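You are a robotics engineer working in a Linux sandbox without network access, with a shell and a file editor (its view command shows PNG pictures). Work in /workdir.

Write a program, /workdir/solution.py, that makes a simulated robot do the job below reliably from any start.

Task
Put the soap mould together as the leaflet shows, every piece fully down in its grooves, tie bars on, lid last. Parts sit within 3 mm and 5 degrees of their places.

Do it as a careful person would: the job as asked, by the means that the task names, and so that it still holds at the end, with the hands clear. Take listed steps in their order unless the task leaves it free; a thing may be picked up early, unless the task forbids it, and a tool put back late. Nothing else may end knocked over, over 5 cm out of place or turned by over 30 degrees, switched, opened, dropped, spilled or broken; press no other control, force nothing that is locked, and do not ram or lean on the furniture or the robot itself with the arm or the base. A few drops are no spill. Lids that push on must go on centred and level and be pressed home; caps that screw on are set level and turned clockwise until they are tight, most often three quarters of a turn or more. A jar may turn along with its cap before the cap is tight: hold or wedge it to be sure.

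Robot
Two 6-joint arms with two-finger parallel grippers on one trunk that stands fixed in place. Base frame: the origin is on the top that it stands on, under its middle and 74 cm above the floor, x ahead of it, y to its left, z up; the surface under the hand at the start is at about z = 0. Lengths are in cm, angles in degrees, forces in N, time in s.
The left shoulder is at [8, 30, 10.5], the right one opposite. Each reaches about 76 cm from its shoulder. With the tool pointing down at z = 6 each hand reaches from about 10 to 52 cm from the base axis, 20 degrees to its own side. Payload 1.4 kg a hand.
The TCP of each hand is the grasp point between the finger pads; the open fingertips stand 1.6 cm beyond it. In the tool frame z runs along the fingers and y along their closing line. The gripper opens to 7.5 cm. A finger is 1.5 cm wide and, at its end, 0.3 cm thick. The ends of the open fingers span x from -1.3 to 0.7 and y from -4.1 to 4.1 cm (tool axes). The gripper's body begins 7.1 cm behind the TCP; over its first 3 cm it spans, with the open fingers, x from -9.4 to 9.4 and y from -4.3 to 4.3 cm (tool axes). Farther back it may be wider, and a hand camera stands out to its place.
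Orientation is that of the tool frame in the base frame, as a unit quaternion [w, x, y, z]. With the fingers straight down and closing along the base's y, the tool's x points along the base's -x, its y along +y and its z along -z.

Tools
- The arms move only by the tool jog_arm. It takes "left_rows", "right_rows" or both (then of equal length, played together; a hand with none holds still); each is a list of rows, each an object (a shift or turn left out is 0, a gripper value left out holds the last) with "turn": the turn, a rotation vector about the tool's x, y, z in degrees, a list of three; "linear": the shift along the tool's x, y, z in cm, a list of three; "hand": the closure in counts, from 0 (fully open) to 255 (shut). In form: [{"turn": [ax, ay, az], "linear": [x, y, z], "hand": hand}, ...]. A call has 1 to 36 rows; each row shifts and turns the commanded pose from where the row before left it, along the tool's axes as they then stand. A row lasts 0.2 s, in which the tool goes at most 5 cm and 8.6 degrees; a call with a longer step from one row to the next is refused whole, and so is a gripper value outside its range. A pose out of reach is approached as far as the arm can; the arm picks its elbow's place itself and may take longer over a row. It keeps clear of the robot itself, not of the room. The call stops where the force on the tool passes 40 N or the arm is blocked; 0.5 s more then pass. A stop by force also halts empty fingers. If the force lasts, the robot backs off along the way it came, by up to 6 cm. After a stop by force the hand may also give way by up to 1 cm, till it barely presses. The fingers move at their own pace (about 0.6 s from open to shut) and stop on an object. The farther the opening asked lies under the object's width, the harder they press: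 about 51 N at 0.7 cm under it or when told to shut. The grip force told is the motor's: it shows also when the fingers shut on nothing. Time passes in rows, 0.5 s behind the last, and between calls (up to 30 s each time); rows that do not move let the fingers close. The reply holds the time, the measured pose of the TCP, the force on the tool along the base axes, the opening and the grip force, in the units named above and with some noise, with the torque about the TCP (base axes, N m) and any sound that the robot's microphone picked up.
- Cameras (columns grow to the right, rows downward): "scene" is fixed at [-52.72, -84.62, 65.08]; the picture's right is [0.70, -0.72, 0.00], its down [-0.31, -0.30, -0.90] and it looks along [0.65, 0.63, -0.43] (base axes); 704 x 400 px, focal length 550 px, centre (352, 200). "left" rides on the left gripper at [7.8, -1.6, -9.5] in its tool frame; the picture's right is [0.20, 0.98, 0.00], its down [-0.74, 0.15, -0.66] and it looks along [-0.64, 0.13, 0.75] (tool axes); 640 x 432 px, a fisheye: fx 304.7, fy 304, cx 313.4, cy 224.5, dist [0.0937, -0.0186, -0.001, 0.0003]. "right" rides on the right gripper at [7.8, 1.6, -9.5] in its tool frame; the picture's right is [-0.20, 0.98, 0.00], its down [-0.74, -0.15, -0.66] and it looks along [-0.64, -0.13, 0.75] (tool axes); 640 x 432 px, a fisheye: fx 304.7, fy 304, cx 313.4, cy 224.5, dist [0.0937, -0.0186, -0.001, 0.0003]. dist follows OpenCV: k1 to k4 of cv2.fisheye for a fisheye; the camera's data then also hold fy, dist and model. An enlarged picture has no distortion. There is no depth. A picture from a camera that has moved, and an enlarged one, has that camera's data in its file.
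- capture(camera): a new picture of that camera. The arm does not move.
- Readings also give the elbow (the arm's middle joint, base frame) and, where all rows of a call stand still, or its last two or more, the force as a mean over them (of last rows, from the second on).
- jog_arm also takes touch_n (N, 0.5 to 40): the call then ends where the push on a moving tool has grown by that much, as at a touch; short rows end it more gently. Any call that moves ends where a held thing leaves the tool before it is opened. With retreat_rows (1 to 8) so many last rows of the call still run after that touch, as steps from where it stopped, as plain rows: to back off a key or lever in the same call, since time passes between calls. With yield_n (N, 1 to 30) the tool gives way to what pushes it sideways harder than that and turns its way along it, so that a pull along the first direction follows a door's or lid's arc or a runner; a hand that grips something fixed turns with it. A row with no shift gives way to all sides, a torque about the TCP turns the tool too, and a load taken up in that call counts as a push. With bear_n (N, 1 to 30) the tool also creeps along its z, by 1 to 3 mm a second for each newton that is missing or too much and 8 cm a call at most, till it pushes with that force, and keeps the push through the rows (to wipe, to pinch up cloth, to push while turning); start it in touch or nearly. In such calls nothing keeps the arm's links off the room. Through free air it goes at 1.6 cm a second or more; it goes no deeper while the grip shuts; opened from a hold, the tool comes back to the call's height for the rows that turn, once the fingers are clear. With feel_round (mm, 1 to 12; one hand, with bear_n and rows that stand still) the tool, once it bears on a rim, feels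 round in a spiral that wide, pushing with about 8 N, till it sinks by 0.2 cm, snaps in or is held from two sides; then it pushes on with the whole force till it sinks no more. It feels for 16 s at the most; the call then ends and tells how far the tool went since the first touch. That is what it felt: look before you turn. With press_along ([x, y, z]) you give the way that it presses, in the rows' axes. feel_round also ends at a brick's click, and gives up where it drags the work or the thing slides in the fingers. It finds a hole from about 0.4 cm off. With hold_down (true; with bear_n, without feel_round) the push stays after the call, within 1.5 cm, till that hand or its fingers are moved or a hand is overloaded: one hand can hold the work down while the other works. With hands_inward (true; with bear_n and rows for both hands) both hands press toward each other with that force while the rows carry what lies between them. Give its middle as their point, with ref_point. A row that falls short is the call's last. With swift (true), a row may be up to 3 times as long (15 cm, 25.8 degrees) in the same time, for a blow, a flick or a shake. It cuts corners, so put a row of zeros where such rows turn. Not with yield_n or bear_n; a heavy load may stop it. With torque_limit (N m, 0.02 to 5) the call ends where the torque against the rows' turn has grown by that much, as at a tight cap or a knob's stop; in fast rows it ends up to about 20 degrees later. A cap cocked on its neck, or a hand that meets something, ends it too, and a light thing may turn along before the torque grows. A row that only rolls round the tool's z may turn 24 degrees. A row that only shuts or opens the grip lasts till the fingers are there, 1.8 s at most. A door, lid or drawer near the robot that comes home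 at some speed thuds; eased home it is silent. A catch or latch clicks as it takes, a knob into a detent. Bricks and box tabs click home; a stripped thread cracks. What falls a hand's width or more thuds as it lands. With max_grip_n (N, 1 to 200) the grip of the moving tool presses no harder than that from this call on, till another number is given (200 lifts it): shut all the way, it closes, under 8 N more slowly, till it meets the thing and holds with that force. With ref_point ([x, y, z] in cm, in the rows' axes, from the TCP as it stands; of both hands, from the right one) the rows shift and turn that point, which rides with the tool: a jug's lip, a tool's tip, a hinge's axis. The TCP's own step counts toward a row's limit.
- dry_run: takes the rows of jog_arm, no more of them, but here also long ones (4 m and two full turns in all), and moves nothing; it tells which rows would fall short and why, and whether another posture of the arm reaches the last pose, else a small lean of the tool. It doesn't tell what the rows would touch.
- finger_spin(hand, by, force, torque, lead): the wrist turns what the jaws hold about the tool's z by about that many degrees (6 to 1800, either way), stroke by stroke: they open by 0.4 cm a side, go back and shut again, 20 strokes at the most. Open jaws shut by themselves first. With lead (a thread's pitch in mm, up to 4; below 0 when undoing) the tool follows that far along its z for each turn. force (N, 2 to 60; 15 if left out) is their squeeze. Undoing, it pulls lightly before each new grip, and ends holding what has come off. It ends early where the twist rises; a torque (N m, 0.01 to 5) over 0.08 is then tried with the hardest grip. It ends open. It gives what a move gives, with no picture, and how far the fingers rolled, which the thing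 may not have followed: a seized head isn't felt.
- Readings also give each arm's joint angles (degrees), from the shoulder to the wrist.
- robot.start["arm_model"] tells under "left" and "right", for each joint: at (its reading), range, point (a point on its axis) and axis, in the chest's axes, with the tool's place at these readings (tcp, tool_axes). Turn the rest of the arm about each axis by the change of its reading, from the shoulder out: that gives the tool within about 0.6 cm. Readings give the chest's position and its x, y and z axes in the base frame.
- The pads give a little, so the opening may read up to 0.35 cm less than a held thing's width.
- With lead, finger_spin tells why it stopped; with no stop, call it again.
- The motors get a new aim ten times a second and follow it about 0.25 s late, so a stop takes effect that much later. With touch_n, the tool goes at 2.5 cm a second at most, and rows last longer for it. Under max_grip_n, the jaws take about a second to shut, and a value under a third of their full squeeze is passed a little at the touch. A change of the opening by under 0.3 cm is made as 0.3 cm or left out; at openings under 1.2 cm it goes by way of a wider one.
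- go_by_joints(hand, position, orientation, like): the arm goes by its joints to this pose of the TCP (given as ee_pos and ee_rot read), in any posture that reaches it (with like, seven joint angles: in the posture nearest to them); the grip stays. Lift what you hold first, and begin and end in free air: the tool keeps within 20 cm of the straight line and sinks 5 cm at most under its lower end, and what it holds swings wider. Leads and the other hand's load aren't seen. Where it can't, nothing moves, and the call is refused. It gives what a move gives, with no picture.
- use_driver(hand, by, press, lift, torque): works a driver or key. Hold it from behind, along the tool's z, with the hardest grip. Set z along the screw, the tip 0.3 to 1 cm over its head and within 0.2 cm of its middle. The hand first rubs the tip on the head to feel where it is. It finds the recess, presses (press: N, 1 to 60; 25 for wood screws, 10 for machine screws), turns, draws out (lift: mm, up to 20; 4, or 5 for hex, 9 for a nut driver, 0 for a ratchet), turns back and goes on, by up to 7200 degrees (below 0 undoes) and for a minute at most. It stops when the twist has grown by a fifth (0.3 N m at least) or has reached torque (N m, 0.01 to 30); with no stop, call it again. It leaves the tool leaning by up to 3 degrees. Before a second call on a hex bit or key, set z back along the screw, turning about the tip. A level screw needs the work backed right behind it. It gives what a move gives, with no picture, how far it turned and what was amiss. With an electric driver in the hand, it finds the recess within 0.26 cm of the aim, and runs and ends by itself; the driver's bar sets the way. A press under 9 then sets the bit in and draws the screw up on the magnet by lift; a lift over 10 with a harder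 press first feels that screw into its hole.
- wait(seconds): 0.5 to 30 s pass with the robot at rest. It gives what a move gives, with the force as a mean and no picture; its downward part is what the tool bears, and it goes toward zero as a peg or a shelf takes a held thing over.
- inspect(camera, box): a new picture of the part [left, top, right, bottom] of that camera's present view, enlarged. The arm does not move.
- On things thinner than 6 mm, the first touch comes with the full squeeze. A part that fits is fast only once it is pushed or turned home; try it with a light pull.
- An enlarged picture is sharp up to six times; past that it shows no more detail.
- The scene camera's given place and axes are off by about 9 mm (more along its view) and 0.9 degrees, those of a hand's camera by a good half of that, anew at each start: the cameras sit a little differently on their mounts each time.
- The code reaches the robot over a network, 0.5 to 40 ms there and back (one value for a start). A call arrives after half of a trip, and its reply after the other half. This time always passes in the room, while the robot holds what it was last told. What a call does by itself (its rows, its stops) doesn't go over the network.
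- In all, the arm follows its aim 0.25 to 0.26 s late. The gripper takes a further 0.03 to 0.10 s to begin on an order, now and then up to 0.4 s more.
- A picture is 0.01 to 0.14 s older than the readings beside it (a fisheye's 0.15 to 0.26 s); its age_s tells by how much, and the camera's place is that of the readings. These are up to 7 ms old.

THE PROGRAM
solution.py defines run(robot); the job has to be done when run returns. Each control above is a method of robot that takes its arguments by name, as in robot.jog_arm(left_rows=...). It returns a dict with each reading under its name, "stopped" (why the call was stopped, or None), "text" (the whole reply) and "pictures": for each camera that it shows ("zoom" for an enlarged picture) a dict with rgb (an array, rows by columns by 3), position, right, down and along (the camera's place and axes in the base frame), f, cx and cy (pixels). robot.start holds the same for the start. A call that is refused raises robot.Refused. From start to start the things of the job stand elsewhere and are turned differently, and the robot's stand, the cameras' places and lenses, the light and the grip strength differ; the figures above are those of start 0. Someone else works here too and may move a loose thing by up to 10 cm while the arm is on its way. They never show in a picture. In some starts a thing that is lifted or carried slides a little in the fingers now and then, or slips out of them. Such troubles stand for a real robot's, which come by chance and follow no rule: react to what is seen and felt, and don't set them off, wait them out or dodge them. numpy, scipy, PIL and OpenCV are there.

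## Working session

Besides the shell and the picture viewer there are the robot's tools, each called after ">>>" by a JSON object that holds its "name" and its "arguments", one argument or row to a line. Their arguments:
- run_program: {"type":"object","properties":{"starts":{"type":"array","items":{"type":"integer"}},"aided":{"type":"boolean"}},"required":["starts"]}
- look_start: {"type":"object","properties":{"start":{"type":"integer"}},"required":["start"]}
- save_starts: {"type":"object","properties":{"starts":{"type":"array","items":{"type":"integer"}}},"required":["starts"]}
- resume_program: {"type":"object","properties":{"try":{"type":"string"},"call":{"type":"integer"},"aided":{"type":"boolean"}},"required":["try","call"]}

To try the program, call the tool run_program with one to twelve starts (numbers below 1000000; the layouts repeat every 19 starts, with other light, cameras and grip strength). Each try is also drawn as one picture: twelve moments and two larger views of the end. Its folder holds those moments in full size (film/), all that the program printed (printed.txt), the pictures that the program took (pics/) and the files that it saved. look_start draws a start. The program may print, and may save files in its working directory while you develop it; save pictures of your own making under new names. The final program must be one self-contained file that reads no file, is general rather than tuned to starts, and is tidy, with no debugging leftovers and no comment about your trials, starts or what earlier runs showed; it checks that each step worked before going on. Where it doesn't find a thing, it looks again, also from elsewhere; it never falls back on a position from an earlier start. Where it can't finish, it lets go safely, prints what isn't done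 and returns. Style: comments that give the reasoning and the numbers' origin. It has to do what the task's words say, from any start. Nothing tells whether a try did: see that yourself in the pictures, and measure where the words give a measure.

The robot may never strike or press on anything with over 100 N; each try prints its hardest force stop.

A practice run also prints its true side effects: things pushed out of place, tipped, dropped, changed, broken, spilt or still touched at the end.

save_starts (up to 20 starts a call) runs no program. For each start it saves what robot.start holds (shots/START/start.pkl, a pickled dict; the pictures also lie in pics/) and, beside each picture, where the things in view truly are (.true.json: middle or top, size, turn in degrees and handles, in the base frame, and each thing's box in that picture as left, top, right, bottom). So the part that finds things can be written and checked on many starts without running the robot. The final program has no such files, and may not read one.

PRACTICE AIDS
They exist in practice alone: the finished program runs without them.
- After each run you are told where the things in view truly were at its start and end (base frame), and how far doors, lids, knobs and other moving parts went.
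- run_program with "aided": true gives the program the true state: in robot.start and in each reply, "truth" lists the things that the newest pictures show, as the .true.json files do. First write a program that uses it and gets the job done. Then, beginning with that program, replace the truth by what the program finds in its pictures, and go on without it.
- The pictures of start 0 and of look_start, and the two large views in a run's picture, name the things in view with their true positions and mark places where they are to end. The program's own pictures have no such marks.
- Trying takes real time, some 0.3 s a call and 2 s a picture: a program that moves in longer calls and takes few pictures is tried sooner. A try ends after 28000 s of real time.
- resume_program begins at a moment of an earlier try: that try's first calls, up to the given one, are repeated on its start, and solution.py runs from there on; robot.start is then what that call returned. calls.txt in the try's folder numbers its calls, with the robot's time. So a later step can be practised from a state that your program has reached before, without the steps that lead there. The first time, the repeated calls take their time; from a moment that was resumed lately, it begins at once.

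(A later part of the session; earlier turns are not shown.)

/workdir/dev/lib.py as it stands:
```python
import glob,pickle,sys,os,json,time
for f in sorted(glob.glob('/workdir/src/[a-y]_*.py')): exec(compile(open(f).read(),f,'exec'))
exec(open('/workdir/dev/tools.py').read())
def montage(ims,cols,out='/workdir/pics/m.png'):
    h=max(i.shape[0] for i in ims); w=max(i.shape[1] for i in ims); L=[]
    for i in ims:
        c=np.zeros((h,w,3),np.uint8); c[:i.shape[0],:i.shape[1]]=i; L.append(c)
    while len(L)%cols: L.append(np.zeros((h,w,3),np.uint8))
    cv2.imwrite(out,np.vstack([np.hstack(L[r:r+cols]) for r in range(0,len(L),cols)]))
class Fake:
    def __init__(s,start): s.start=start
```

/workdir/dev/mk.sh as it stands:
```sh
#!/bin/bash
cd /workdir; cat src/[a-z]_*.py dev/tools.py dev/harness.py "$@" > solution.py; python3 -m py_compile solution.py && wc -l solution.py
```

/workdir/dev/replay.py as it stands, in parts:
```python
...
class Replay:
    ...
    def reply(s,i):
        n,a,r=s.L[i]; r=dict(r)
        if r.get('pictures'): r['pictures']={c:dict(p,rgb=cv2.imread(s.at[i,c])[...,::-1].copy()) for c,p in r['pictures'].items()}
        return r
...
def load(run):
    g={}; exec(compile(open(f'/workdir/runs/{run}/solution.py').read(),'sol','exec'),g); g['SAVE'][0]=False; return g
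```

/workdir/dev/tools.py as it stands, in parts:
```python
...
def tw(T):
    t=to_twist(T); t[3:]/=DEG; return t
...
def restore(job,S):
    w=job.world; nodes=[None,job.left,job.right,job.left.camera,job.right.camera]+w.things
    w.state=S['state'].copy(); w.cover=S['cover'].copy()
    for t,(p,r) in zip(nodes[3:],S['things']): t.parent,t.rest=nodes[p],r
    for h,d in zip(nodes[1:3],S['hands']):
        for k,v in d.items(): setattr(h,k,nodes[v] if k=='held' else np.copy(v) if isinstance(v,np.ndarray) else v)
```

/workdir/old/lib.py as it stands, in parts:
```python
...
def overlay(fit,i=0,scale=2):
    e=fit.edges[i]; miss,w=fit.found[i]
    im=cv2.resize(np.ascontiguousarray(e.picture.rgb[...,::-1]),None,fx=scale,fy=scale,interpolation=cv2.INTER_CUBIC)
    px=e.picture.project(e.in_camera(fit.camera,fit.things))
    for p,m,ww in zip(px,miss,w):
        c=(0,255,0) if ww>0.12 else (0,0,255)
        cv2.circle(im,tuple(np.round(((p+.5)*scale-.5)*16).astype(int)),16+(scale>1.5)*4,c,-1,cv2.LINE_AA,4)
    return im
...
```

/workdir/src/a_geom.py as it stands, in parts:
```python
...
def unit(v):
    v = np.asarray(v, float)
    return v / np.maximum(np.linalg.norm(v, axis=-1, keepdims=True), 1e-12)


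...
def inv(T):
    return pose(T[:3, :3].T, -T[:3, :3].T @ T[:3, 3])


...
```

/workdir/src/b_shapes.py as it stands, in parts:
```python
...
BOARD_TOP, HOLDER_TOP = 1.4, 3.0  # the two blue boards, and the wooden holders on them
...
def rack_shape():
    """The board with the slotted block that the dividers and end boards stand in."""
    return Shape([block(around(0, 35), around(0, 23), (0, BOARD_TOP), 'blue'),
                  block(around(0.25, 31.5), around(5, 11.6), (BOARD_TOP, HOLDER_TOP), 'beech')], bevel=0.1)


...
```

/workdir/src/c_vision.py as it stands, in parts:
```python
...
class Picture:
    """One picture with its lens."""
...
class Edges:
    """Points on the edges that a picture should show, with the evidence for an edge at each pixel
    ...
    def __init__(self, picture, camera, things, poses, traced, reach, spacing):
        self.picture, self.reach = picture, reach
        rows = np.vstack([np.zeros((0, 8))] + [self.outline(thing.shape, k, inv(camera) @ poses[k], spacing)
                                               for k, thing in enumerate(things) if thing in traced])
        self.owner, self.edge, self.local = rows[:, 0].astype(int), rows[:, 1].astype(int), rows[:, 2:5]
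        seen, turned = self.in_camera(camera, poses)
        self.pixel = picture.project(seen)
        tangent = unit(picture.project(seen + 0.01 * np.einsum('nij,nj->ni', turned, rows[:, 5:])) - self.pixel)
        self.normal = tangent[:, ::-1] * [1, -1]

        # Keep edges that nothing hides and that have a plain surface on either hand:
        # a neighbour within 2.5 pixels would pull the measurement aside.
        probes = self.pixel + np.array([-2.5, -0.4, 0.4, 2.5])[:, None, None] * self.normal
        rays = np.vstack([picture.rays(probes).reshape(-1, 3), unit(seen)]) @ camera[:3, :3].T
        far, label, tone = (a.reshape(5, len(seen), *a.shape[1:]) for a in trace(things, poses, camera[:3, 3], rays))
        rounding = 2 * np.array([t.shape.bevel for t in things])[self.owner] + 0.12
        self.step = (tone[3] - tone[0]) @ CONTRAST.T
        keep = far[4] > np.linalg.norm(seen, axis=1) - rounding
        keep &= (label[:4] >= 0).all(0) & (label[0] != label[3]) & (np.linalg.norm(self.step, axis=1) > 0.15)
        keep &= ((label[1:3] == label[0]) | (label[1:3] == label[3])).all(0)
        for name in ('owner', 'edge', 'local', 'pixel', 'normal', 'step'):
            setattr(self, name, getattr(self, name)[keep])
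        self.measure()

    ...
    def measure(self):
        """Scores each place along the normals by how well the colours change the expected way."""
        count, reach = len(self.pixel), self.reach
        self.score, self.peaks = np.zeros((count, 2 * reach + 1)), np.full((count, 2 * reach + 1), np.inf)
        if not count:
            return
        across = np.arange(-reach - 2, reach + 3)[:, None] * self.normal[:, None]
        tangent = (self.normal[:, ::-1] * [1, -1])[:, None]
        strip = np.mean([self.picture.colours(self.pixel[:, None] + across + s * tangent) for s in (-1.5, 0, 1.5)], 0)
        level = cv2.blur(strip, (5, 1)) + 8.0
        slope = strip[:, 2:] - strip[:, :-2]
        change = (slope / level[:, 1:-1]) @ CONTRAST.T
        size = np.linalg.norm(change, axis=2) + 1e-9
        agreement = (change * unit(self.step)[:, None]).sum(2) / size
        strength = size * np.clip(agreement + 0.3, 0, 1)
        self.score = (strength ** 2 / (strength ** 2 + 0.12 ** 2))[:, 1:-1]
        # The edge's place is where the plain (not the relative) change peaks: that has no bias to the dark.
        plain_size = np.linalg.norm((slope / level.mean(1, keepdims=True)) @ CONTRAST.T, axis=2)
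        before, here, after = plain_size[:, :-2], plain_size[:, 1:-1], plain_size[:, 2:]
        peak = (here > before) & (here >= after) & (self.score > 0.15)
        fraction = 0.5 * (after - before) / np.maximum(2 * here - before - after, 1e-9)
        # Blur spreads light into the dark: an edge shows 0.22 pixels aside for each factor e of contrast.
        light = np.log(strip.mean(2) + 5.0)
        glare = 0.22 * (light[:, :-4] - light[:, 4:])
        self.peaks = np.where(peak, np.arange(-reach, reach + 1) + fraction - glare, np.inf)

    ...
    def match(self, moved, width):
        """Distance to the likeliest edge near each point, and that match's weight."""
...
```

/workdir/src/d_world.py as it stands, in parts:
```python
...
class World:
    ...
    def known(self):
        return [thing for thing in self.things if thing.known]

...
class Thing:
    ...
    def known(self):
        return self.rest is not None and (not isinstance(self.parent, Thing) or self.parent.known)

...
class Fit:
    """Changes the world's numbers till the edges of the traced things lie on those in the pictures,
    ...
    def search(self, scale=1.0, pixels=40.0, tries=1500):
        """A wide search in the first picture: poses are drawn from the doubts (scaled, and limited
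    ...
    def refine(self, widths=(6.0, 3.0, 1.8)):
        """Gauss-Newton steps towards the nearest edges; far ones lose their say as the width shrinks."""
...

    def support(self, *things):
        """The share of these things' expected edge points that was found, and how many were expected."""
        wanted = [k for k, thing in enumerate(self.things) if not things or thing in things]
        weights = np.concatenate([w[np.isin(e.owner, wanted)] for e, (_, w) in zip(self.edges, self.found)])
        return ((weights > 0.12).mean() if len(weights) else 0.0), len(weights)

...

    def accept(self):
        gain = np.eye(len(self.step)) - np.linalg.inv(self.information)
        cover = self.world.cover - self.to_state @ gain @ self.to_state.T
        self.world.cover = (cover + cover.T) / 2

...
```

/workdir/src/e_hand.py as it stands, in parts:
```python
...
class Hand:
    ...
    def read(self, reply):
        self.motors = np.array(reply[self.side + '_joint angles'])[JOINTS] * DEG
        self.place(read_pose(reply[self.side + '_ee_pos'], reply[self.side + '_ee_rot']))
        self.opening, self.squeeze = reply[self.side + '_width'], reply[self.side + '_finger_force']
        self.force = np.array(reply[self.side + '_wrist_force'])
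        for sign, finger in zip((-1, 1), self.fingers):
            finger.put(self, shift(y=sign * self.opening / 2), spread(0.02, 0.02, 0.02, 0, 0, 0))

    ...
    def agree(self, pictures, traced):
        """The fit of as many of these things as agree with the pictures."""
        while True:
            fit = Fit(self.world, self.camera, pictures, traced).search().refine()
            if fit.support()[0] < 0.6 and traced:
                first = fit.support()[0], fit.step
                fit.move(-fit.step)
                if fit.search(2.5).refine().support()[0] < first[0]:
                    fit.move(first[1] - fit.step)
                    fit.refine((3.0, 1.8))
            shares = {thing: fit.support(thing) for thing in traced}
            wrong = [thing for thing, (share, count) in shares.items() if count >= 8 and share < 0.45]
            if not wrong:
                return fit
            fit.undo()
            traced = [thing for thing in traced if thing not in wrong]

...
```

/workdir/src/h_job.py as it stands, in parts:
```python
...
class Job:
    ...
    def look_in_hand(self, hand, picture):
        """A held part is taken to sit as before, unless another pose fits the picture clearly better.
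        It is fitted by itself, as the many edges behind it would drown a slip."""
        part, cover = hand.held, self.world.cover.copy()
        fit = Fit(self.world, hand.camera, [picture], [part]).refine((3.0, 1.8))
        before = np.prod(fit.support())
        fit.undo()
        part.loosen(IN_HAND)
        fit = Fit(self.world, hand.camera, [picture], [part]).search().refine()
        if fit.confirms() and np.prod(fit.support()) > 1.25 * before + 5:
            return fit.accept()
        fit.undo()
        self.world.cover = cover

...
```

View /workdir/pics/m.png

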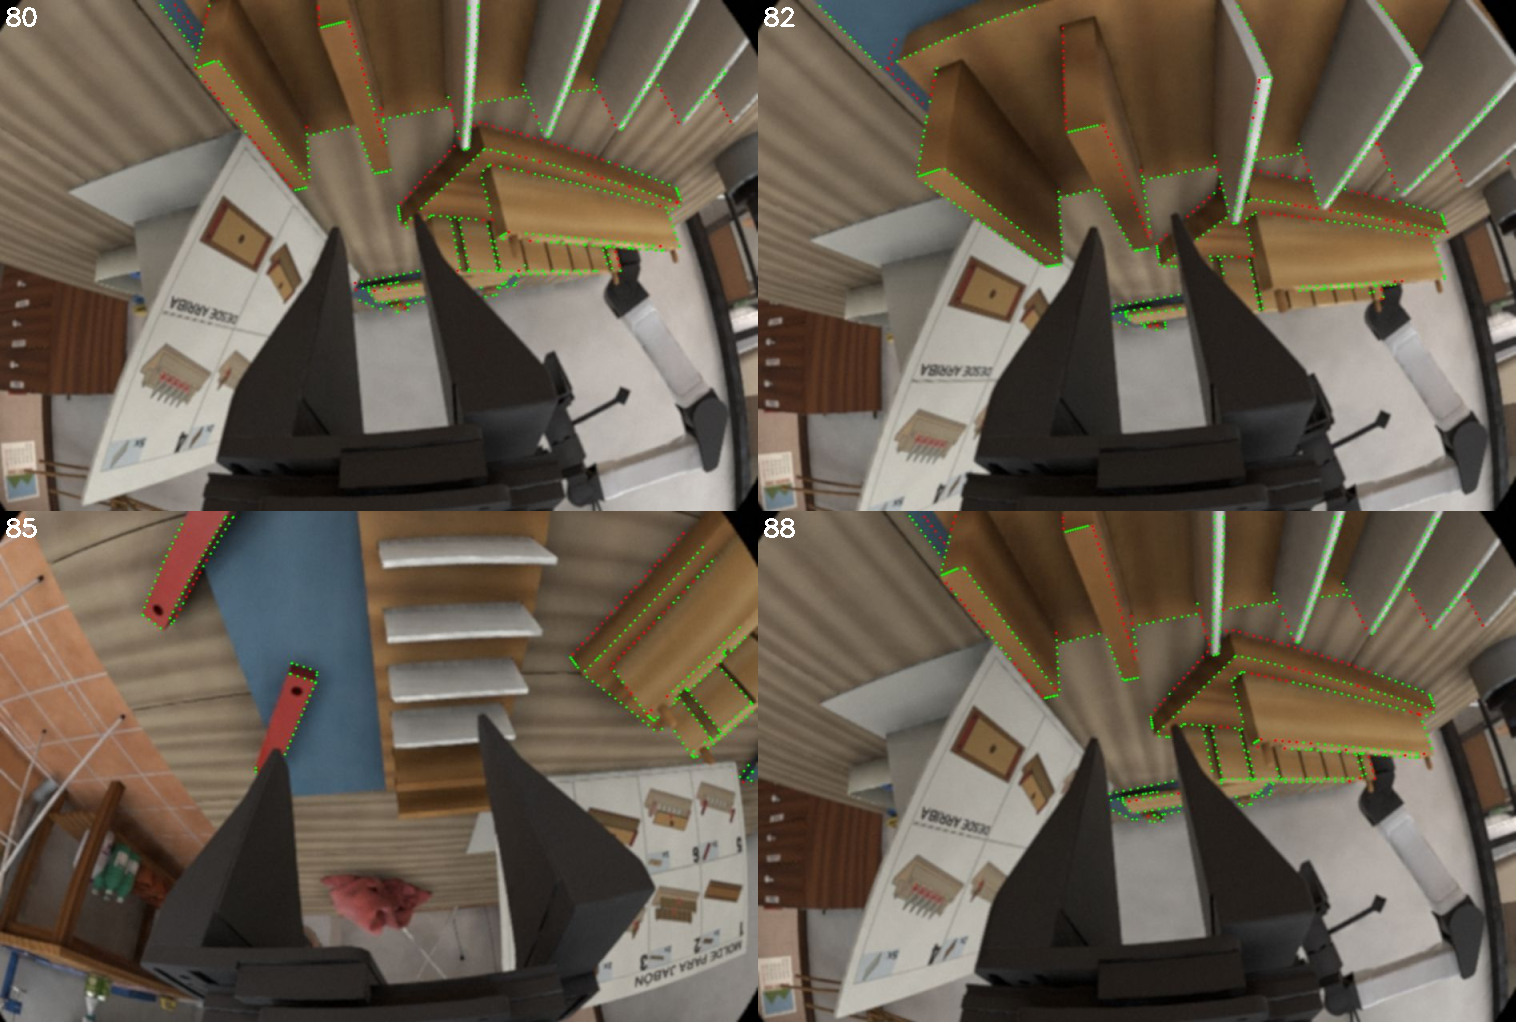

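```bash
cd /workdir; cat >> dev/lib.py <<'E'
sys.path.insert(0,'/workdir/dev')
from replay import Replay
def opened(run):
    R=Replay(run); job=Job(Fake(R.start)); S=pickle.load(open(R.dir+'/snaps.pkl','rb'))
    def at(n):
        restore(job,S[n]); side=R.L[n][1]['camera']; return getattr(job,side),Picture(R.reply(n)['pictures'][side])
    return R,job,S,at
E
cat > dev/es.py <<'E'
exec(open('/workdir/dev/lib.py').read())
rows=[]
for run in sys.argv[1:]:
    R,job,S,at=opened(run)
    for n in sorted(S):
        h,p=at(n); tr=[t for t in job.world.known() if t.paint!='grip']
        if not tr: continue
        fit=Fit(job.world,h.camera,[p],tr).search().refine()
        if fit.support()[0]<.7: continue
        cam,poses=fit.poses(); e=Edges(p,cam,fit.things,poses,tr,12,6.); st=e.step.copy(); out=[]
        sc=[]; pk=[]
        for d in (0,-.45,.45):
            e.step=st+[d,0,0]; e.measure(); sc.append(e.score); pk.append(e.peaks)
        for k in (1,3):
            e.score=np.max(sc[:k],0); e.peaks=np.min(pk[:k],0)
            out+=[e.match(np.zeros(len(st)),1.8)[1]>.12,np.mean([e.match(np.full(len(st),o),1.8)[1]>.12 for o in (-9,-6,6,9)],0)]
        rows.append(np.c_[st,np.array(out).T])
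A=np.vstack(rows); A[:,:3]*=np.sign(A[:,:1]+1e-9)
key=np.round(A[:,:3],2); u,g,c=np.unique(key,axis=0,return_inverse=True,return_counts=True)
for i in np.argsort(-c)[:32]: print(u[i],c[i],A[g.ravel()==i,3:].mean(0))
E
python3 dev/es.py 014_start22
```

```text
[ 0.35 -0.   -0.  ] 5968 [0.86 0.09 0.88 0.2 ]
[ 1. -0. -0.] 2809 [0.99 0.1  0.99 0.1 ]
[ 0.09 -0.26 -0.35] 1736 [0.96 0.04 0.96 0.08]
[0.65 0.   0.  ] 1322 [0.95 0.07 0.95 0.07]
[0.17 0.1  0.3 ] 1218 [0.99 0.03 0.99 0.08]
[0.56 0.56 0.47] 1019 [0.91 0.08 0.91 0.13]
[0.09 0.16 0.05] 924 [0.51 0.05 0.85 0.26]
[ 0.44 -0.26 -0.35] 772 [0.52 0.04 0.53 0.04]
[0.03 0.66 0.77] 759 [0.93 0.1  0.93 0.19]
[0.21 0.56 0.47] 700 [0.97 0.03 0.97 0.12]
[0.38 0.66 0.77] 603 [1.   0.06 1.   0.1 ]
[ 0.26 -0.16 -0.05] 490 [0.99 0.01 0.99 0.05]
[ 0.33 -0.4  -0.57] 375 [0.83 0.01 0.86 0.01]
[ 0.68 -0.4  -0.57] 289 [0.99 0.01 0.99 0.01]
[ 0.16 -1.02  0.18] 275 [0.96 0.05 0.96 0.11]
[ 0.24 -0.14 -0.22] 273 [0.46 0.05 0.85 0.07]
[ 0.18 -0.1  -0.3 ] 213 [0.87 0.1  0.99 0.2 ]
[0.12 0.82 0.82] 206 [0.73 0.08 0.73 0.11]
[ 0.59 -0.14 -0.22] 189 [1.   0.05 1.   0.05]
[ 0.51 -1.02  0.18] 179 [0.81 0.11 0.81 0.18]
[ 0.91 -0.16 -0.05] 163 [0.99 0.19 0.99 0.19]
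[0.87 0.22 0.5 ] 161 [0.91 0.04 0.92 0.04]
[0.45 0.43 0.25] 105 [1.   0.04 1.   0.05]
[ 0.23 -0.82 -0.82] 100 [0.81 0.07 0.81 0.08]
[0.74 0.16 0.05] 90 [0.5  0.11 0.51 0.11]
[ 0.3  -1.58 -0.29] 85 [0.99 0.11 0.99 0.17]
[ 0.61 -0.16 -0.05] 72 [1.   0.07 1.   0.07]
[ 1.03 -0.4  -0.57] 46 [1. 0. 1. 0.]
[ 0.75 -1.16 -0.03] 44 [0.98 0.02 0.98 0.02]
[0.8  0.43 0.25] 34 [1.   0.02 1.   0.03]
[ 0.62 -0.66 -0.77] 33 [0.48 0.15 0.52 0.19]
[0.73 0.66 0.77] 27 [1.   0.02 1.   0.09]
```

```bash
cd /workdir; python3 - <<'E'
p='src/c_vision.py'; s=open(p).read()
s=s.replace("""        agreement = (change * unit(self.step)[:, None]).sum(2) / size
""","""        # How bright a face is depends on the light, so the expected change has some latitude there.
        agreement = np.max([(change * unit(self.step + (light, 0, 0))[:, None]).sum(2) for light in (-0.25, 0.25)], 0) / size
""")
s=s.replace("""        self.owner, self.edge, self.local = rows[:, 0].astype(int), rows[:, 1].astype(int), rows[:, 2:5]
""","""        self.owner, self.edge, self.local = rows[:, 0].astype(int), rows[:, 1].astype(int), rows[:, 2:5]
        self.lengthwise = np.abs(rows[:, 5]) > 0.7
""")
s=s.replace("('owner', 'edge', 'local', 'pixel', 'normal', 'step')","('owner', 'edge', 'local', 'lengthwise', 'pixel', 'normal', 'step')")
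open(p,'w').write(s)
p='src/d_world.py'; s=open(p).read()
a=s.index("    def support("); b=s.index("    def accept(")
s=s[:a]+'''    def hits(self, things):
        """For these things' expected edge points: whether each was found, and whether its edge runs lengthwise."""
        wanted = [k for k, thing in enumerate(self.things) if not things or thing in things]
        return np.hstack([np.array([weight > 0.12, edges.lengthwise])[:, np.isin(edges.owner, wanted)]
                          for edges, (_, weight) in zip(self.edges, self.found)])

    def support(self, *things):
        """The share of these things' expected edge points that was found, and how many were expected."""
        found = self.hits(things)[0]
        return found.sum() / max(len(found), 1), len(found)

    def weakest(self, thing):
        """The lesser support of a thing's lengthwise and other edges: one moved along itself keeps the first.
        Chance gives about 0.1; a few points count as undecided, which is 0.5."""
        found, lengthwise = self.hits([thing])
        return min((found[group].sum() + 2) / (group.sum() + 4) for group in (lengthwise, ~lengthwise))

    def confirms(self, thing):
        """Whether the pictures show enough of a thing where it is thought to be."""
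        return self.support(thing)[1] >= 15 and self.weakest(thing) >= 0.38

'''+s[b:]
open(p,'w').write(s)
p='src/e_hand.py'; s=open(p).read()
s=s.replace("""            shares = {thing: fit.support(thing) for thing in traced}
            wrong = [thing for thing, (share, count) in shares.items() if count >= 8 and share < 0.45]
""","""            wrong = [thing for thing in traced if fit.weakest(thing) < 0.3]
""")
open(p,'w').write(s)
p='src/h_job.py'; s=open(p).read()
s=s.replace("if fit.confirms() and np.prod","if fit.confirms(part) and np.prod")
open(p,'w').write(s)
p='src/b_shapes.py'; s=open(p).read()
s=s.replace("(BOARD_TOP, HOLDER_TOP), 'beech')], bevel=0.1)","(BOARD_TOP, HOLDER_TOP), 'beech', [5])], bevel=0.1)")
open(p,'w').write(s)
E
cat > dev/es2.py <<'E'
exec(open('/workdir/dev/lib.py').read())
R,job,S,at=opened(sys.argv[1])
for n in sorted(S):
    h,p=at(n); tr=[t for t in job.world.known() if t.paint!='grip']
    if not tr: continue
    fit=Fit(job.world,h.camera,[p],tr).search().refine()
    print(n,h.side[0],'%.2f'%fit.support()[0],' '.join('%s%.2f/%d'%(t.name[:2],fit.weakest(t),fit.support(t)[1]) for t in tr if fit.support(t)[1]>14))
E
python3 dev/es2.py 014_start22
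```

```text
5 l 0.41 ba0.42/29
8 r 0.81 ba0.82/289 st0.73/38 li0.50/37
10 r 0.93 ba0.91/138
11 r 0.90 ba0.82/138 ra0.74/73 en0.73/17 di0.78/51 di0.80/47 di0.83/45
13 r 0.91 ba0.58/18 ra0.62/78 en0.78/33 en0.80/32 di0.60/42 di0.80/43 di0.83/25 ti0.92/59
16 l 0.95 st0.85/56 li0.92/50 si0.93/169 si0.85/221
18 l 0.93 st0.82/51 li0.83/95 si0.85/201 si0.94/290
20 l 0.94 st0.75/36 li0.90/122 si0.91/227 si0.88/337
24 l 0.96 st0.83/40 li0.92/41 si0.83/183 si0.92/119
28 l 0.89 ba0.78/228 st0.65/46 ra0.39/164 li0.86/39 si0.92/183 di0.89/28 di0.80/18 ti0.86/31 ti0.78/18
30 l 0.89 ba0.67/241 st0.75/26 ra0.54/151 li0.80/26 si0.87/185 di0.75/30 ti0.81/24
33 l 0.90 ba0.67/239 st0.76/23 ra0.66/153 li0.83/26 si0.85/185 di0.79/30 ti0.81/26
37 l 0.89 ba0.71/219 st0.76/23 ra0.57/152 li0.80/26 si0.87/164 di0.79/31 ti0.81/24
40 l 0.88 ba0.75/209 st0.73/24 ra0.54/155 li0.82/26 si0.84/154 di0.88/27 ti0.83/26
42 l 0.90 ba0.50/208 st0.67/16 ra0.66/146 li0.78/22 si0.84/154 di0.80/28
44 l 0.86 ba0.71/196 st0.75/16 ra0.46/142 li0.80/20 si0.84/155 di0.82/22 ti0.80/15
46 l 0.87 ba0.71/197 st0.75/15 ra0.51/141 li0.80/20 si0.82/171 di0.80/21 ti0.80/16
50 l 0.88 ba0.85/192 st0.75/29 ra0.46/171 li0.83/27 si0.88/140 di0.84/26 di0.78/17 ti0.81/31 ti0.75/15
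53 l 0.95 st0.89/104 li0.87/88 si0.90/173
55 l 0.91 st0.82/77 li0.92/98 si0.82/211
57 l 0.89 st0.78/53 li0.93/104 si0.76/268
61 l 0.91 st0.83/66 li0.83/87 si0.89/164
64 l 0.89 ba0.86/71 st0.56/79 ra0.65/135 li0.89/87 si0.95/203 si0.93/163 en0.69/17 en0.64/16 di0.79/22 ti0.71/17
66 l 0.89 ba0.83/72 st0.56/71 ra0.43/98 li0.88/77 si0.94/244 si0.91/157 di0.79/16
68 l 0.90 ba0.80/46 st0.57/65 ra0.50/65 li0.88/64 si0.96/259 si0.93/137
70 l 0.89 ba0.77/70 st0.64/44 ra0.40/32 li0.87/48 si0.95/246 si0.93/135
72 l 0.89 ba0.79/71 st0.62/46 ra0.33/33 li0.86/47 si0.96/241 si0.93/136
76 l 0.90 ba0.87/78 st0.56/68 ra0.64/120 li0.90/76 si0.97/200 si0.93/162 en0.80/18 di0.73/17 ti0.71/19
80 r 0.83 ba0.63/140 st0.75/42 ra0.58/43 li0.82/26 si0.88/65 si0.85/71 en0.56/67 en0.62/76 di0.45/23 di0.62/47 di0.75/48 di0.46/51
82 r 0.80 ba0.59/124 st0.73/26 ra0.49/72 li0.78/20 si0.83/45 si0.50/21 en0.50/78 en0.85/84 di0.31/46 di0.83/69 di0.85/68
85 r 0.84 ba0.54/92 si0.87/56 si0.88/56 ti0.81/58 ti0.88/27
88 r 0.82 ba0.67/147 st0.88/41 ra0.56/41 li0.78/30 si0.70/69 si0.88/78 en0.51/69 en0.71/79 di0.50/26 di0.77/47 di0.64/48 di0.38/48
90 r 0.83 ba0.53/93 si0.80/57 si0.92/55 ti0.80/57 ti0.88/24
93 r 0.84 ba0.64/146 st0.75/41 ra0.56/41 li0.79/32 si0.80/72 si0.88/78 en0.57/67 en0.73/76 di0.58/26 di0.83/46 di0.69/47 di0.42/46
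95 r 0.80 ba0.65/124 st0.80/29 ra0.52/80 li0.74/20 si0.78/48 si0.50/22 en0.47/75 en0.80/85 di0.38/43 di0.88/71 di0.83/66
98 r 0.82 ba0.51/94 si0.83/56 si0.85/54 ti0.78/56 ti0.88/27
101 r 0.84 ba0.67/144 st0.78/42 ra0.58/43 li0.81/30 si0.80/72 si0.89/79 en0.57/67 en0.73/77 di0.50/25 di0.77/48 di0.77/47 di0.50/48
103 r 0.81 ba0.69/129 st0.75/28 ra0.49/78 li0.75/21 si0.83/53 si0.50/22 en0.47/78 en0.82/84 di0.42/45 di0.85/73 di0.83/68
106 r 0.84 ba0.53/94 si0.86/58 si0.88/56 ti0.80/56 ti0.88/27
```

```bash
cd /workdir; cat > dev/v1.py <<'E'
exec(open('/workdir/dev/lib.py').read())
R,job,S,at=opened(sys.argv[1]); ims=[]
x0,y0,x1,y1=map(int,sys.argv[2].split(',')); sc=float(sys.argv[3])
for n in map(int,sys.argv[4:]):
    h,p=at(n); tr=[t for t in job.world.known() if t.paint!='grip']
    fit=Fit(job.world,h.camera,[p],tr).search().refine()
    ims.append(overlay(fit,0,sc)[int(y0*sc):int(y1*sc),int(x0*sc):int(x1*sc)])
    print([(t.name[0],tw(inv(t.rest)@t.local)) for t in job.dividers[-2:]+job.ends])
montage(ims,1 if len(ims)<3 else 2)
E
python3 dev/v1.py 014_start22 100,0,600,240 3 82
```

```text
[('d', array([-0.01, -0.01, -0.03, -0.33, -0.09, -0.02])), ('d', array([-0.03,  0.  , -0.  , -0.1 , -0.11, -0.12])), ('e', array([-0.05,  0.02, -0.03,  0.42,  0.13, -0.01])), ('e', array([-0.05, -0.04, -0.02, -0.54,  0.03, -0.12]))]
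```

View /workdir/pics/m.png

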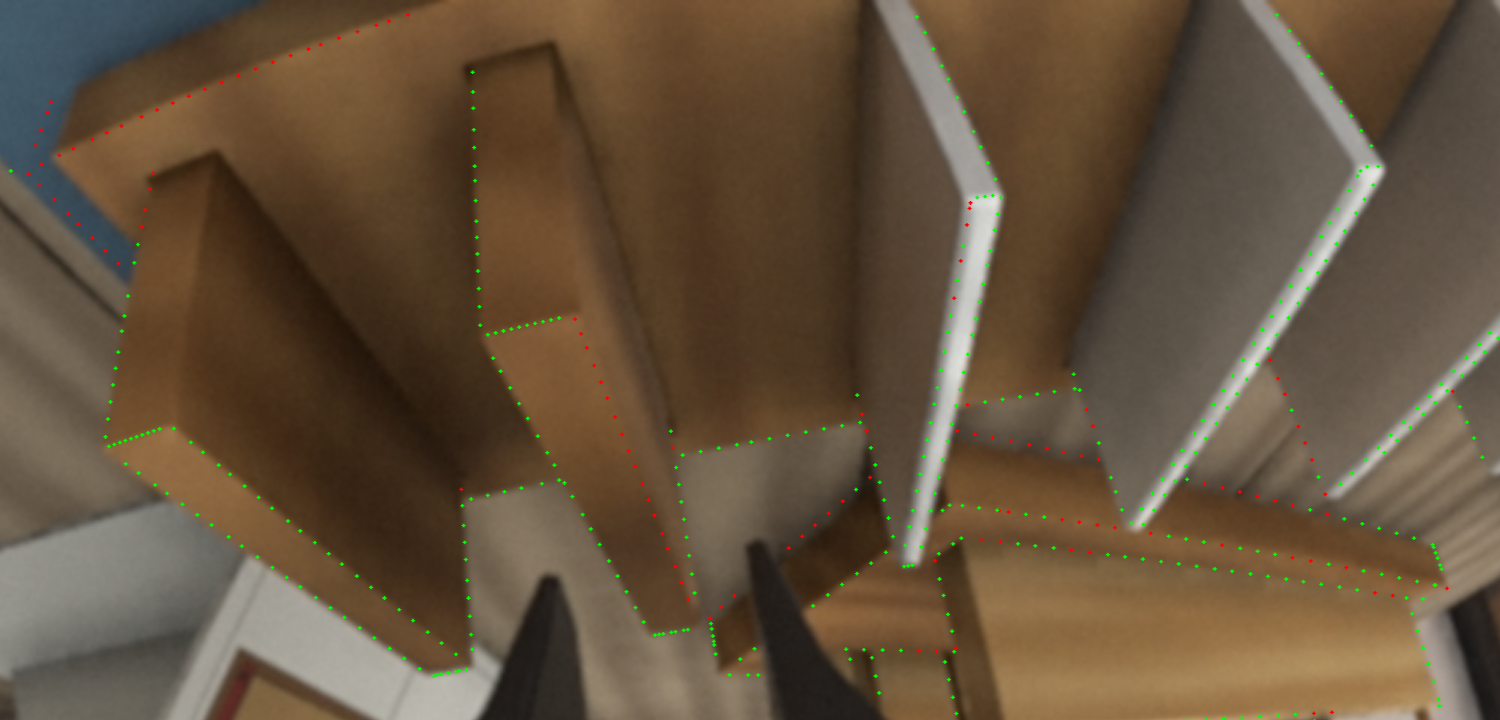

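```bash
cd /workdir; python3 - <<'E'
p='src/b_shapes.py'; s=open(p).read()
s=s.replace("(BOARD_TOP, HOLDER_TOP), 'beech', [5])], bevel=0.1)","(BOARD_TOP, HOLDER_TOP), 'beech')], bevel=0.1)")
open(p,'w').write(s)
p='src/d_world.py'; s=open(p).read()
a=s.index("    def weakest("); b=s.index("    def accept(")
s=s[:a]+'''    def belief(self, thing):
        """A thing's support, of which chance gives about 0.1; with few points it tends to 0.5. A loose
        thing that was moved along itself keeps its lengthwise edges, so its others are judged apart."""
        found, lengthwise = self.hits([thing])
        groups = (lengthwise, ~lengthwise) if thing.parent is None else (lengthwise | True,)
        return min((found[group].sum() + 2) / (group.sum() + 4) for group in groups)

    def confirms(self, thing):
        """Whether the pictures show enough of a thing where it is thought to be."""
        return self.support(thing)[1] >= 15 and self.belief(thing) >= 0.38

'''+s[b:]
open(p,'w').write(s)
p='src/e_hand.py'; s=open(p).read()
s=s.replace("fit.weakest(thing)","fit.belief(thing)")
open(p,'w').write(s)
E
sed -i 's/weakest/belief/' dev/es2.py; python3 dev/es2.py 014_start22 | tail -12; dev/mk.sh
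```

```text
76 l 0.95 ba0.87/78 st0.56/68 ra0.80/119 li0.90/76 si0.98/199 si0.96/164 en0.91/18 di0.86/17 ti0.71/19
80 r 0.83 ba0.63/140 st0.75/42 ra0.58/43 li0.82/26 si0.91/65 si0.95/73 en0.60/53 en0.74/76 di0.81/23 di0.92/47 di0.94/50 di0.87/51
82 r 0.82 ba0.60/123 st0.73/25 ra0.50/74 li0.78/20 si0.88/45 si0.92/22 en0.51/70 en0.94/84 di0.90/44 di0.95/71 di0.88/68
85 r 0.84 ba0.54/92 si0.90/56 si0.95/56 ti0.81/58 ti0.88/27
88 r 0.82 ba0.67/147 st0.82/41 ra0.56/41 li0.81/30 si0.79/69 si0.95/79 en0.50/54 en0.78/79 di0.84/27 di0.94/48 di0.90/48 di0.85/49
90 r 0.83 ba0.53/93 si0.84/57 si0.97/55 ti0.80/57 ti0.88/24
93 r 0.83 ba0.64/145 st0.75/41 ra0.56/41 li0.79/32 si0.87/72 si0.95/78 en0.55/52 en0.79/76 di0.87/26 di0.96/46 di0.92/47 di0.86/46
95 r 0.82 ba0.65/124 st0.80/29 ra0.59/78 li0.74/20 si0.85/48 si0.92/22 en0.50/66 en0.93/86 di0.81/43 di0.96/71 di0.86/67
98 r 0.82 ba0.51/94 si0.90/56 si0.93/54 ti0.78/56 ti0.88/27
101 r 0.84 ba0.66/143 st0.78/42 ra0.58/44 li0.81/30 si0.89/72 si0.95/79 en0.56/51 en0.78/77 di0.83/25 di0.94/48 di0.94/47 di0.84/46
103 r 0.82 ba0.68/129 st0.75/28 ra0.62/78 li0.75/21 si0.89/53 si0.92/22 en0.50/68 en0.94/84 di0.84/45 di0.95/73 di0.86/67
106 r 0.84 ba0.53/94 si0.89/58 si0.95/56 ti0.80/56 ti0.88/27
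1606 solution.py
```

>>> {"name": "run_program", "arguments": {
  "starts": [22],
  "aided": true
}}

```text
start 22: the program ran to its end; ended at 363 s after 364 calls; force stops 0; side effects: none; picture: runs/015_start22/film.png
truly, at the start (base frame, cm): soap mould base middle [25.8, 6.7, 1.3], turned -31.0 degrees; grooved side middle [39.3, 54.1, 6.0], turned 8.0 degrees; grooved side middle [40.1, 48.6, 6.0], turned -172.0 degrees; mould lid middle [40.3, 37.6, 3.4], turned -1.0 degrees; end board middle [50.0, -20.7, 4.4], turned 1.0 degrees; end board middle [45.4, -20.8, 4.4], turned 1.0 degrees; divider middle [40.8, -20.9, 4.2], turned 1.0 degrees; divider middle [36.2, -21.0, 4.2], turned 1.0 degrees; divider middle [31.6, -21.1, 4.2], turned 1.0 degrees; divider middle [27.0, -21.2, 4.2], turned 1.0 degrees; divider middle [22.4, -21.3, 4.2], turned 1.0 degrees; tie bar middle [26.2, -38.3, 2.0], turned 41.0 degrees; tie bar middle [42.1, -35.5, 2.2], turned -120.0 degrees; soap mould dividers board middle [36.1, -26.0, 1.5], turned -89.0 degrees; soap mould sides board middle [40.7, 44.2, 1.5], turned -82.0 degrees; leaflet middle [64.5, 7.0, 13.3], turned -90.0 degrees
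truly, at the end (base frame, cm): soap mould base middle [25.8, 6.7, 1.3], turned -31.0 degrees; grooved side middle [28.3, 11.0, 5.8], turned -31.0 degrees; grooved side middle [23.2, 2.5, 5.8], turned 149.0 degrees; mould lid middle [40.3, 37.6, 3.4], turned -1.0 degrees; end board middle [37.4, -0.1, 5.6], turned -31.0 degrees; end board middle [14.1, 13.6, 5.6], turned -31.0 degrees; divider middle [40.8, -20.9, 4.2], turned 1.0 degrees; divider middle [36.2, -21.0, 4.2], turned 1.0 degrees; divider middle [31.6, -21.1, 4.2], turned 1.0 degrees; divider middle [27.0, -21.2, 4.2], turned 1.0 degrees; divider middle [22.4, -21.3, 4.2], turned 1.0 degrees; tie bar middle [26.2, -38.3, 2.0], turned 41.0 degrees; tie bar middle [42.1, -35.5, 2.2], turned -120.0 degrees; soap mould dividers board middle [36.1, -26.0, 1.5], turned -89.0 degrees; leaflet middle [64.5, 7.0, 13.3], turned -90.0 degrees; soap mould sides board middle [40.7, 44.2, 1.5], turned -82.0 degrees
SLID 115 end board [-0.28  0.05 -0.65  0.66 -1.77 -0.04]
SLID 118 end board [ 0.51 -0.03 -0.49 -0.05 -6.32 -0.18]
Trying again: the end board does not sit right
SLID 256 end board [-0.36  0.03  0.07 -0.19  0.31 -0.37]
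SLID 278 end board [-0.45  0.    0.08 -0.49  0.16 -0.22]
Trying again: the end board does not sit right
Trying again: the end board does not sit right
364              np.ptp(plate.shape.body[:, 1]), 1.8, lambda: self.across(x, BASE_SIZE[2]), END_SIZE[0] / 2, seat_plate)
             ^^^^^^^^^^^^^^^^^^^^^^^^^^^^^^^^^^^^^^^^^^^^^^^^^^^^^^^^^^^^^^^^^^^^^^^^^^^^^^^^^^^^^^^^^^^^^^^^^^^^^^^
  File "solution.py", line 1435, in fit
    raise Trouble(f'the {part.name} could not be put in')
<run_path>.Trouble: the end board could not be put in

B(26,7,-32) s1 s1 e1/1 e1/1/1/1/1/1
```

```bash
cd /workdir; sed -n '/===== end board/,$p' runs/015_start22/note.txt | grep -v "^     look" | cut -c1-190 | head -75
```

```text
===== end board 103
  approach 111 end board True [-0.02 -0.1  -0.07  0.23  0.08 -0.1 ] grasp [0. 0. 5.] 180
  grip 112 (0,) 0.91 57.7
     inhand [-0.28  0.05 -0.65  0.66 -1.77 -0.04] w 0.9
     inhand [ 0.51 -0.03 -0.49 -0.05 -6.32 -0.18] w 0.9
  118 look (0.10 0.02) far [0.2  0.2  8.65] near [0.24 0.02 7.7 ] roll -0.2 F [-0.2 -1.5 -1.2] tilt [-0.3  0.4] ERR [0.03 0.01 0.03] tilt 6/6
  trial 1
  119 move far [-0.3  -0.24  6.08] near [-0.17 -0.22  7.64] roll 0.1 F [-0.7 -0.6 -0.9] tilt [-0.3  0.4]
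  121 look (-0.24 -0.22) far [-0.41 -0.31  5.95] near [-0.28 -0.31  7.54] roll -0.1 F [-0.7 -0.6 -0.9] tilt [-0.1  0.1] ERR [-0.01  0.01 -0.03] tilt 10/10
  125 look (-0.03 0.01) far [-0.23 -0.05  6.18] near [-0.11 -0.02  7.69] roll 0.4 F [ 0.6 -1.1 -1.9] tilt [-0.1  0.2] ERR [ 0.01  0.1  -0.04] tilt 9/9
  133 look (-0.08 -0.08) far [-0.49 -0.07  6.69] near [-0.37 -0.08  8.18] roll 0.7 F [-1.3 -5.4 -2.6] tilt [-0.2  0.3] ERR [ 0.08  0.03 -0.44] tilt 9/9
  141 look (-0.15 -0.14) far [-0.47 -0.02  6.12] near [-0.35 -0.05  7.67] roll 0.0 F [0.1 1.5 0.2] tilt [0.  0.2] ERR [-0.02  0.09 -0.08] tilt 9/9
  148 move far [-0.27 -0.02  4.32] near [-0.11 -0.01  6.03] roll -0.2 F [-0.1 -1.4 -1.3] tilt [0.  0.2]
  149 look (-0.02 -0.01) far [-0.26 -0.06  4.31] near [-0.11 -0.08  6.  ] roll -0.0 F [-0.1 -1.4 -1.3] tilt [-0.   0.4] ERR [ 0.03  0.11 -0.13] tilt 10/10
  trial 1
  150 move far [ 0.06 -0.12  4.59] near [ 0.21 -0.08  6.26] roll -0.3 F [-0.1 -1.9 -2.1] tilt [-0.   0.4]
  151 look (-0.12 -0.08) far [-0.07 -0.05  4.56] near [ 0.08 -0.01  6.26] roll -0.1 F [-0.1 -1.9 -2.1] tilt [0.1 0.1] ERR [ 0.01  0.1  -0.08] tilt 10/10
  158 look (-0.11 -0.01) far [-0.08 -0.06  4.27] near [0.08 0.01 6.02] roll 0.1 F [-0.7  2.1 -1.6] tilt [ 0.2 -0.5] ERR [ 0.09  0.07 -0.04] tilt 11/10
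  160 look (-0.13 -0.03) far [ 0.1  -0.06  4.9 ] near [0.24 0.02 6.5 ] roll 0.2 F [-0.1 -0.8 -0.7] tilt [ 0.5 -1.7] ERR [ 0.05  0.15 -0.08] tilt 10/10
  161 move far [ 0.03 -0.    3.42] near [0.1  0.08 4.55] roll -0.0 F [0.6 2.6 1.4] tilt [ 0.5 -1.7]
  162 look (-0.00 0.08) far [-0.02 -0.05  3.4 ] near [0.05 0.02 4.53] roll 0.1 F [0.6 2.6 1.4] tilt [ 0.2 -1.7] ERR [ 0.03  0.02 -0.09] tilt 7/7
  163 move far [-0.02 -0.02  3.26] near [-0.02  0.01  3.38] roll -0.0 F [1.1 4.5 0.7] tilt [ 0.2 -1.7]
  164 move far [-0.03 -0.   -0.08] near [-0.03  0.02 -0.02] roll -0.1 F [1.1 3.7 2.6] tilt [ 0.2 -1.7]
  165 look (-0.00 0.02) far [ 0.07 -0.05 -0.04] near [ 0.07 -0.04  0.02] roll 0.0 F [1.1 3.7 2.6] tilt [-0.2  0.4] ERR [ 0.01  0.03 -0.04] tilt 1/0
  grip 167 (2.7,) 2.7 0.1
  placed [('e', -0.04, -0.04, 0.15, 0.11, -0.21, -0.44)]
===== end board 169
  approach 176 end board True [-0.03 -0.05 -0.1  -0.04  0.18  0.02] grasp [0. 0. 5.] 180
  grip 177 (0,) 0.91 57.9
  183 look (0.01 -0.03) far [0.17 0.02 8.49] near [ 0.17 -0.03  8.63] roll 0.3 F [2.5 1.5 1.1] tilt [-0.1  0.6] ERR [ 0.11  0.12 -0.09] tilt 1/1
  trial 1
  184 move far [-0.22  0.05  6.44] near [-0.08  0.06  8.03] roll 0.2 F [-1.7 -2.2 -2.6] tilt [-0.1  0.6]
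  187 look (0.05 0.06) far [-0.26  0.01  6.4 ] near [-0.13  0.02  8.  ] roll 0.4 F [-1.7 -2.2 -2.6] tilt [-0.2  0.9] ERR [ 0.16  0.13 -0.09] tilt 10/10
  188 move far [-0.35 -0.02  4.65] near [-0.2   0.02  6.37] roll -0.2 F [3.4 1.  1.1] tilt [-0.2  0.9]
  189 look (-0.02 0.02) far [-0.4   0.06  4.79] near [-0.24  0.06  6.53] roll 0.2 F [3.4 1.  1.1] tilt [-0.2  0.8] ERR [0.06 0.14 0.05] tilt 11/10
  trial 1
  190 move far [0.   0.05 4.87] near [0.14 0.03 6.5 ] roll -0.2 F [-1.  -2.1 -1.1] tilt [-0.2  0.8]
  192 look (0.05 0.03) far [-0.01  0.02  4.71] near [0.14 0.02 6.36] roll -0.3 F [-1.  -2.1 -1.1] tilt [-0.3  0.7] ERR [ 0.14  0.21 -0.17] tilt 10/10
  193 move far [ 0.04 -0.07  3.67] near [ 0.1  -0.12  4.75] roll -0.3 F [0.9 0.9 0.4] tilt [-0.3  0.7]
  194 look (-0.07 -0.12) far [0.1  0.02 3.64] near [ 0.16 -0.05  4.72] roll -0.2 F [0.9 0.9 0.4] tilt [-1.1  0.7] ERR [ 0.08  0.23 -0.09] tilt 7/6
  195 move far [0.18 0.02 3.55] near [0.18 0.06 3.58] roll -0.0 F [1.7 2.1 1.1] tilt [-1.1  0.7]
  196 move far [ 0.28  0.03 -0.03] near [ 0.28  0.02 -0.14] roll -0.1 F [0.3 0.8 0.8] tilt [-1.1  0.7]
  197 look (0.03 0.02) far [ 0.26 -0.02 -0.04] near [ 0.26 -0.05 -0.15] roll 0.0 F [0.3 0.8 0.8] tilt [-1.2  0.9] ERR [ 0.09  0.19 -0.05] tilt 1/1
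  grip 199 (2.71,) 2.7 0.0
  approach 209 end board True [0.25 0.02 0.08 0.07 0.41 0.09] grasp [0. 0. 5.] 180
  grip 210 (0,) 0.91 57.9
  216 look (0.20 0.22) far [-0.24  0.27  8.71] near [-0.24  0.26  8.82] roll 0.5 F [ 0.7 -0.1  0.5] tilt [-0.7  0.8] ERR [ 0.05  0.17 -0.09] tilt 1/1
  trial 1
  217 move far [-0.39  0.17  6.33] near [-0.24  0.13  8.  ] roll -0.3 F [-2.4 -2.6 -1.5] tilt [-0.7  0.8]
  220 look (0.17 0.13) far [-0.48  0.18  6.31] near [-0.33  0.11  7.99] roll 0.1 F [-2.4 -2.6 -1.5] tilt [-0.5  1. ] ERR [ 0.15  0.13 -0.05] tilt 10/10
  224 look (-0.03 -0.02) far [-0.23  0.03  6.55] near [-0.09  0.03  8.2 ] roll -0.3 F [-2.6 -1.6 -1.5] tilt [-0.5  0.8] ERR [ 0.17  0.11 -0.12] tilt 10/10
  233 look (-0.15 -0.11) far [-0.35 -0.09  6.12] near [-0.2  -0.06  7.84] roll -0.0 F [ 0.5  1.6 -0.6] tilt [-0.5  0.8] ERR [ 0.1   0.15 -0.02] tilt 10/10
  241 look (-0.00 0.00) far [-0.42 -0.05  6.26] near [-0.27 -0.06  7.97] roll 0.1 F [ 0.  -0.3 -0.5] tilt [-0.4  0.9] ERR [ 0.08  0.08 -0.08] tilt 10/10
  245 move far [-0.35  0.05  4.57] near [-0.19  0.03  6.29] roll 0.2 F [2.  2.4 0.8] tilt [-0.4  0.9]
     inhand [-0.06  0.   -0.01 -0.08  0.13 -0.02] w 0.91
  246 look (0.05 0.03) far [-0.47  0.06  4.57] near [-0.31  0.03  6.31] roll 0.2 F [2.  2.4 0.8] tilt [-0.5  0.8] ERR [ 0.07  0.09 -0.06] tilt 10/10
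  trial 1
  247 move far [-0.06  0.08  4.83] near [0.09 0.05 6.51] roll -0.0 F [-1.1 -1.9 -1.7] tilt [-0.5  0.8]
  249 look (0.08 0.05) far [-0.09 -0.03  4.82] near [ 0.06 -0.06  6.48] roll 0.1 F [-1.1 -1.9 -1.7] tilt [-0.4  0.7] ERR [ 0.05  0.04 -0.05] tilt 10/10
     inhand [-0.36  0.03  0.07 -0.19  0.31 -0.37] w 0.91
  257 look (0.12 0.06) far [-0.49  0.04  4.54] near [-0.31  0.1   6.36] roll -0.4 F [-1.8 -1.9 -1.6] tilt [-0.5  0.8] ERR [ 0.02 -0.34  0.14] tilt 10/11
  262 look (-0.02 -0.03) far [-0.26  0.04  4.6 ] near [-0.11  0.03  6.3 ] roll 0.1 F [0.9 1.4 0.5] tilt [-0.4 -3.2] ERR [ 0.04 -0.28  0.05] tilt 10/10
  270 look (0.14 0.05) far [-0.26  0.04  4.53] near [-0.1  -0.04  6.29] roll 0.1 F [-2.  -4.5 -2.4] tilt [-0.4 -3.6] ERR [-0.03 -0.28  0.11] tilt 10/11
  277 move far [-0.31 -0.06  3.43] near [-0.24 -0.07  4.61] roll -0.2 F [1.6 1.4 0.8] tilt [-0.4 -3.6]
     inhand [-0.45  0.    0.08 -0.49  0.16 -0.22] w 0.91
  278 look (-0.06 -0.07) far [-0.77  0.02  3.57] near [-0.69  0.04  4.78] roll -0.6 F [1.6 1.4 0.8] tilt [-0.5 -3.4] ERR [-0.01 -0.75  0.2 ] tilt 7/7
  279 move far [-0.61  0.04  3.06] near [-0.61  0.12  3.32] roll -0.1 F [1.6 2.4 1.5] tilt [-0.5 -3.4]
  280 move far [-0.8   0.13  0.01] near [-0.8   0.17  0.17] roll 0.4 F [-2.4 -2.   6.4] tilt [-0.5 -3.4]
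  281 look (0.13 0.17) far [-0.76  0.07  0.01] near [-0.75  0.1   0.23] roll 0.4 F [-2.4 -2.   6.4] tilt [-0.8 -1.7] ERR [-0.01 -0.75  0.17] tilt 1/1
  grip 283 (2.71,) 2.7 0.0
  approach 293 end board True [-0.09 -0.04  0.1   0.29 -0.31 -0.21] grasp [0. 0. 5.] 180
  grip 294 (0,) 0.91 57.4
  299 look (-0.02 -0.00) far [-0.26 -0.02  8.71] near [-0.26 -0.02  8.78] roll -0.1 F [-1.9 -0.1 -1.6] tilt [-0.7  0.7] ERR [ 0.02 -0.23 -0.01] tilt 1/0
  trial 1
  300 move far [-0.42  0.06  6.29] near [-0.28  0.02  7.93] roll -0.1 F [-2.  -1.  -2.6] tilt [-0.7  0.7]
```

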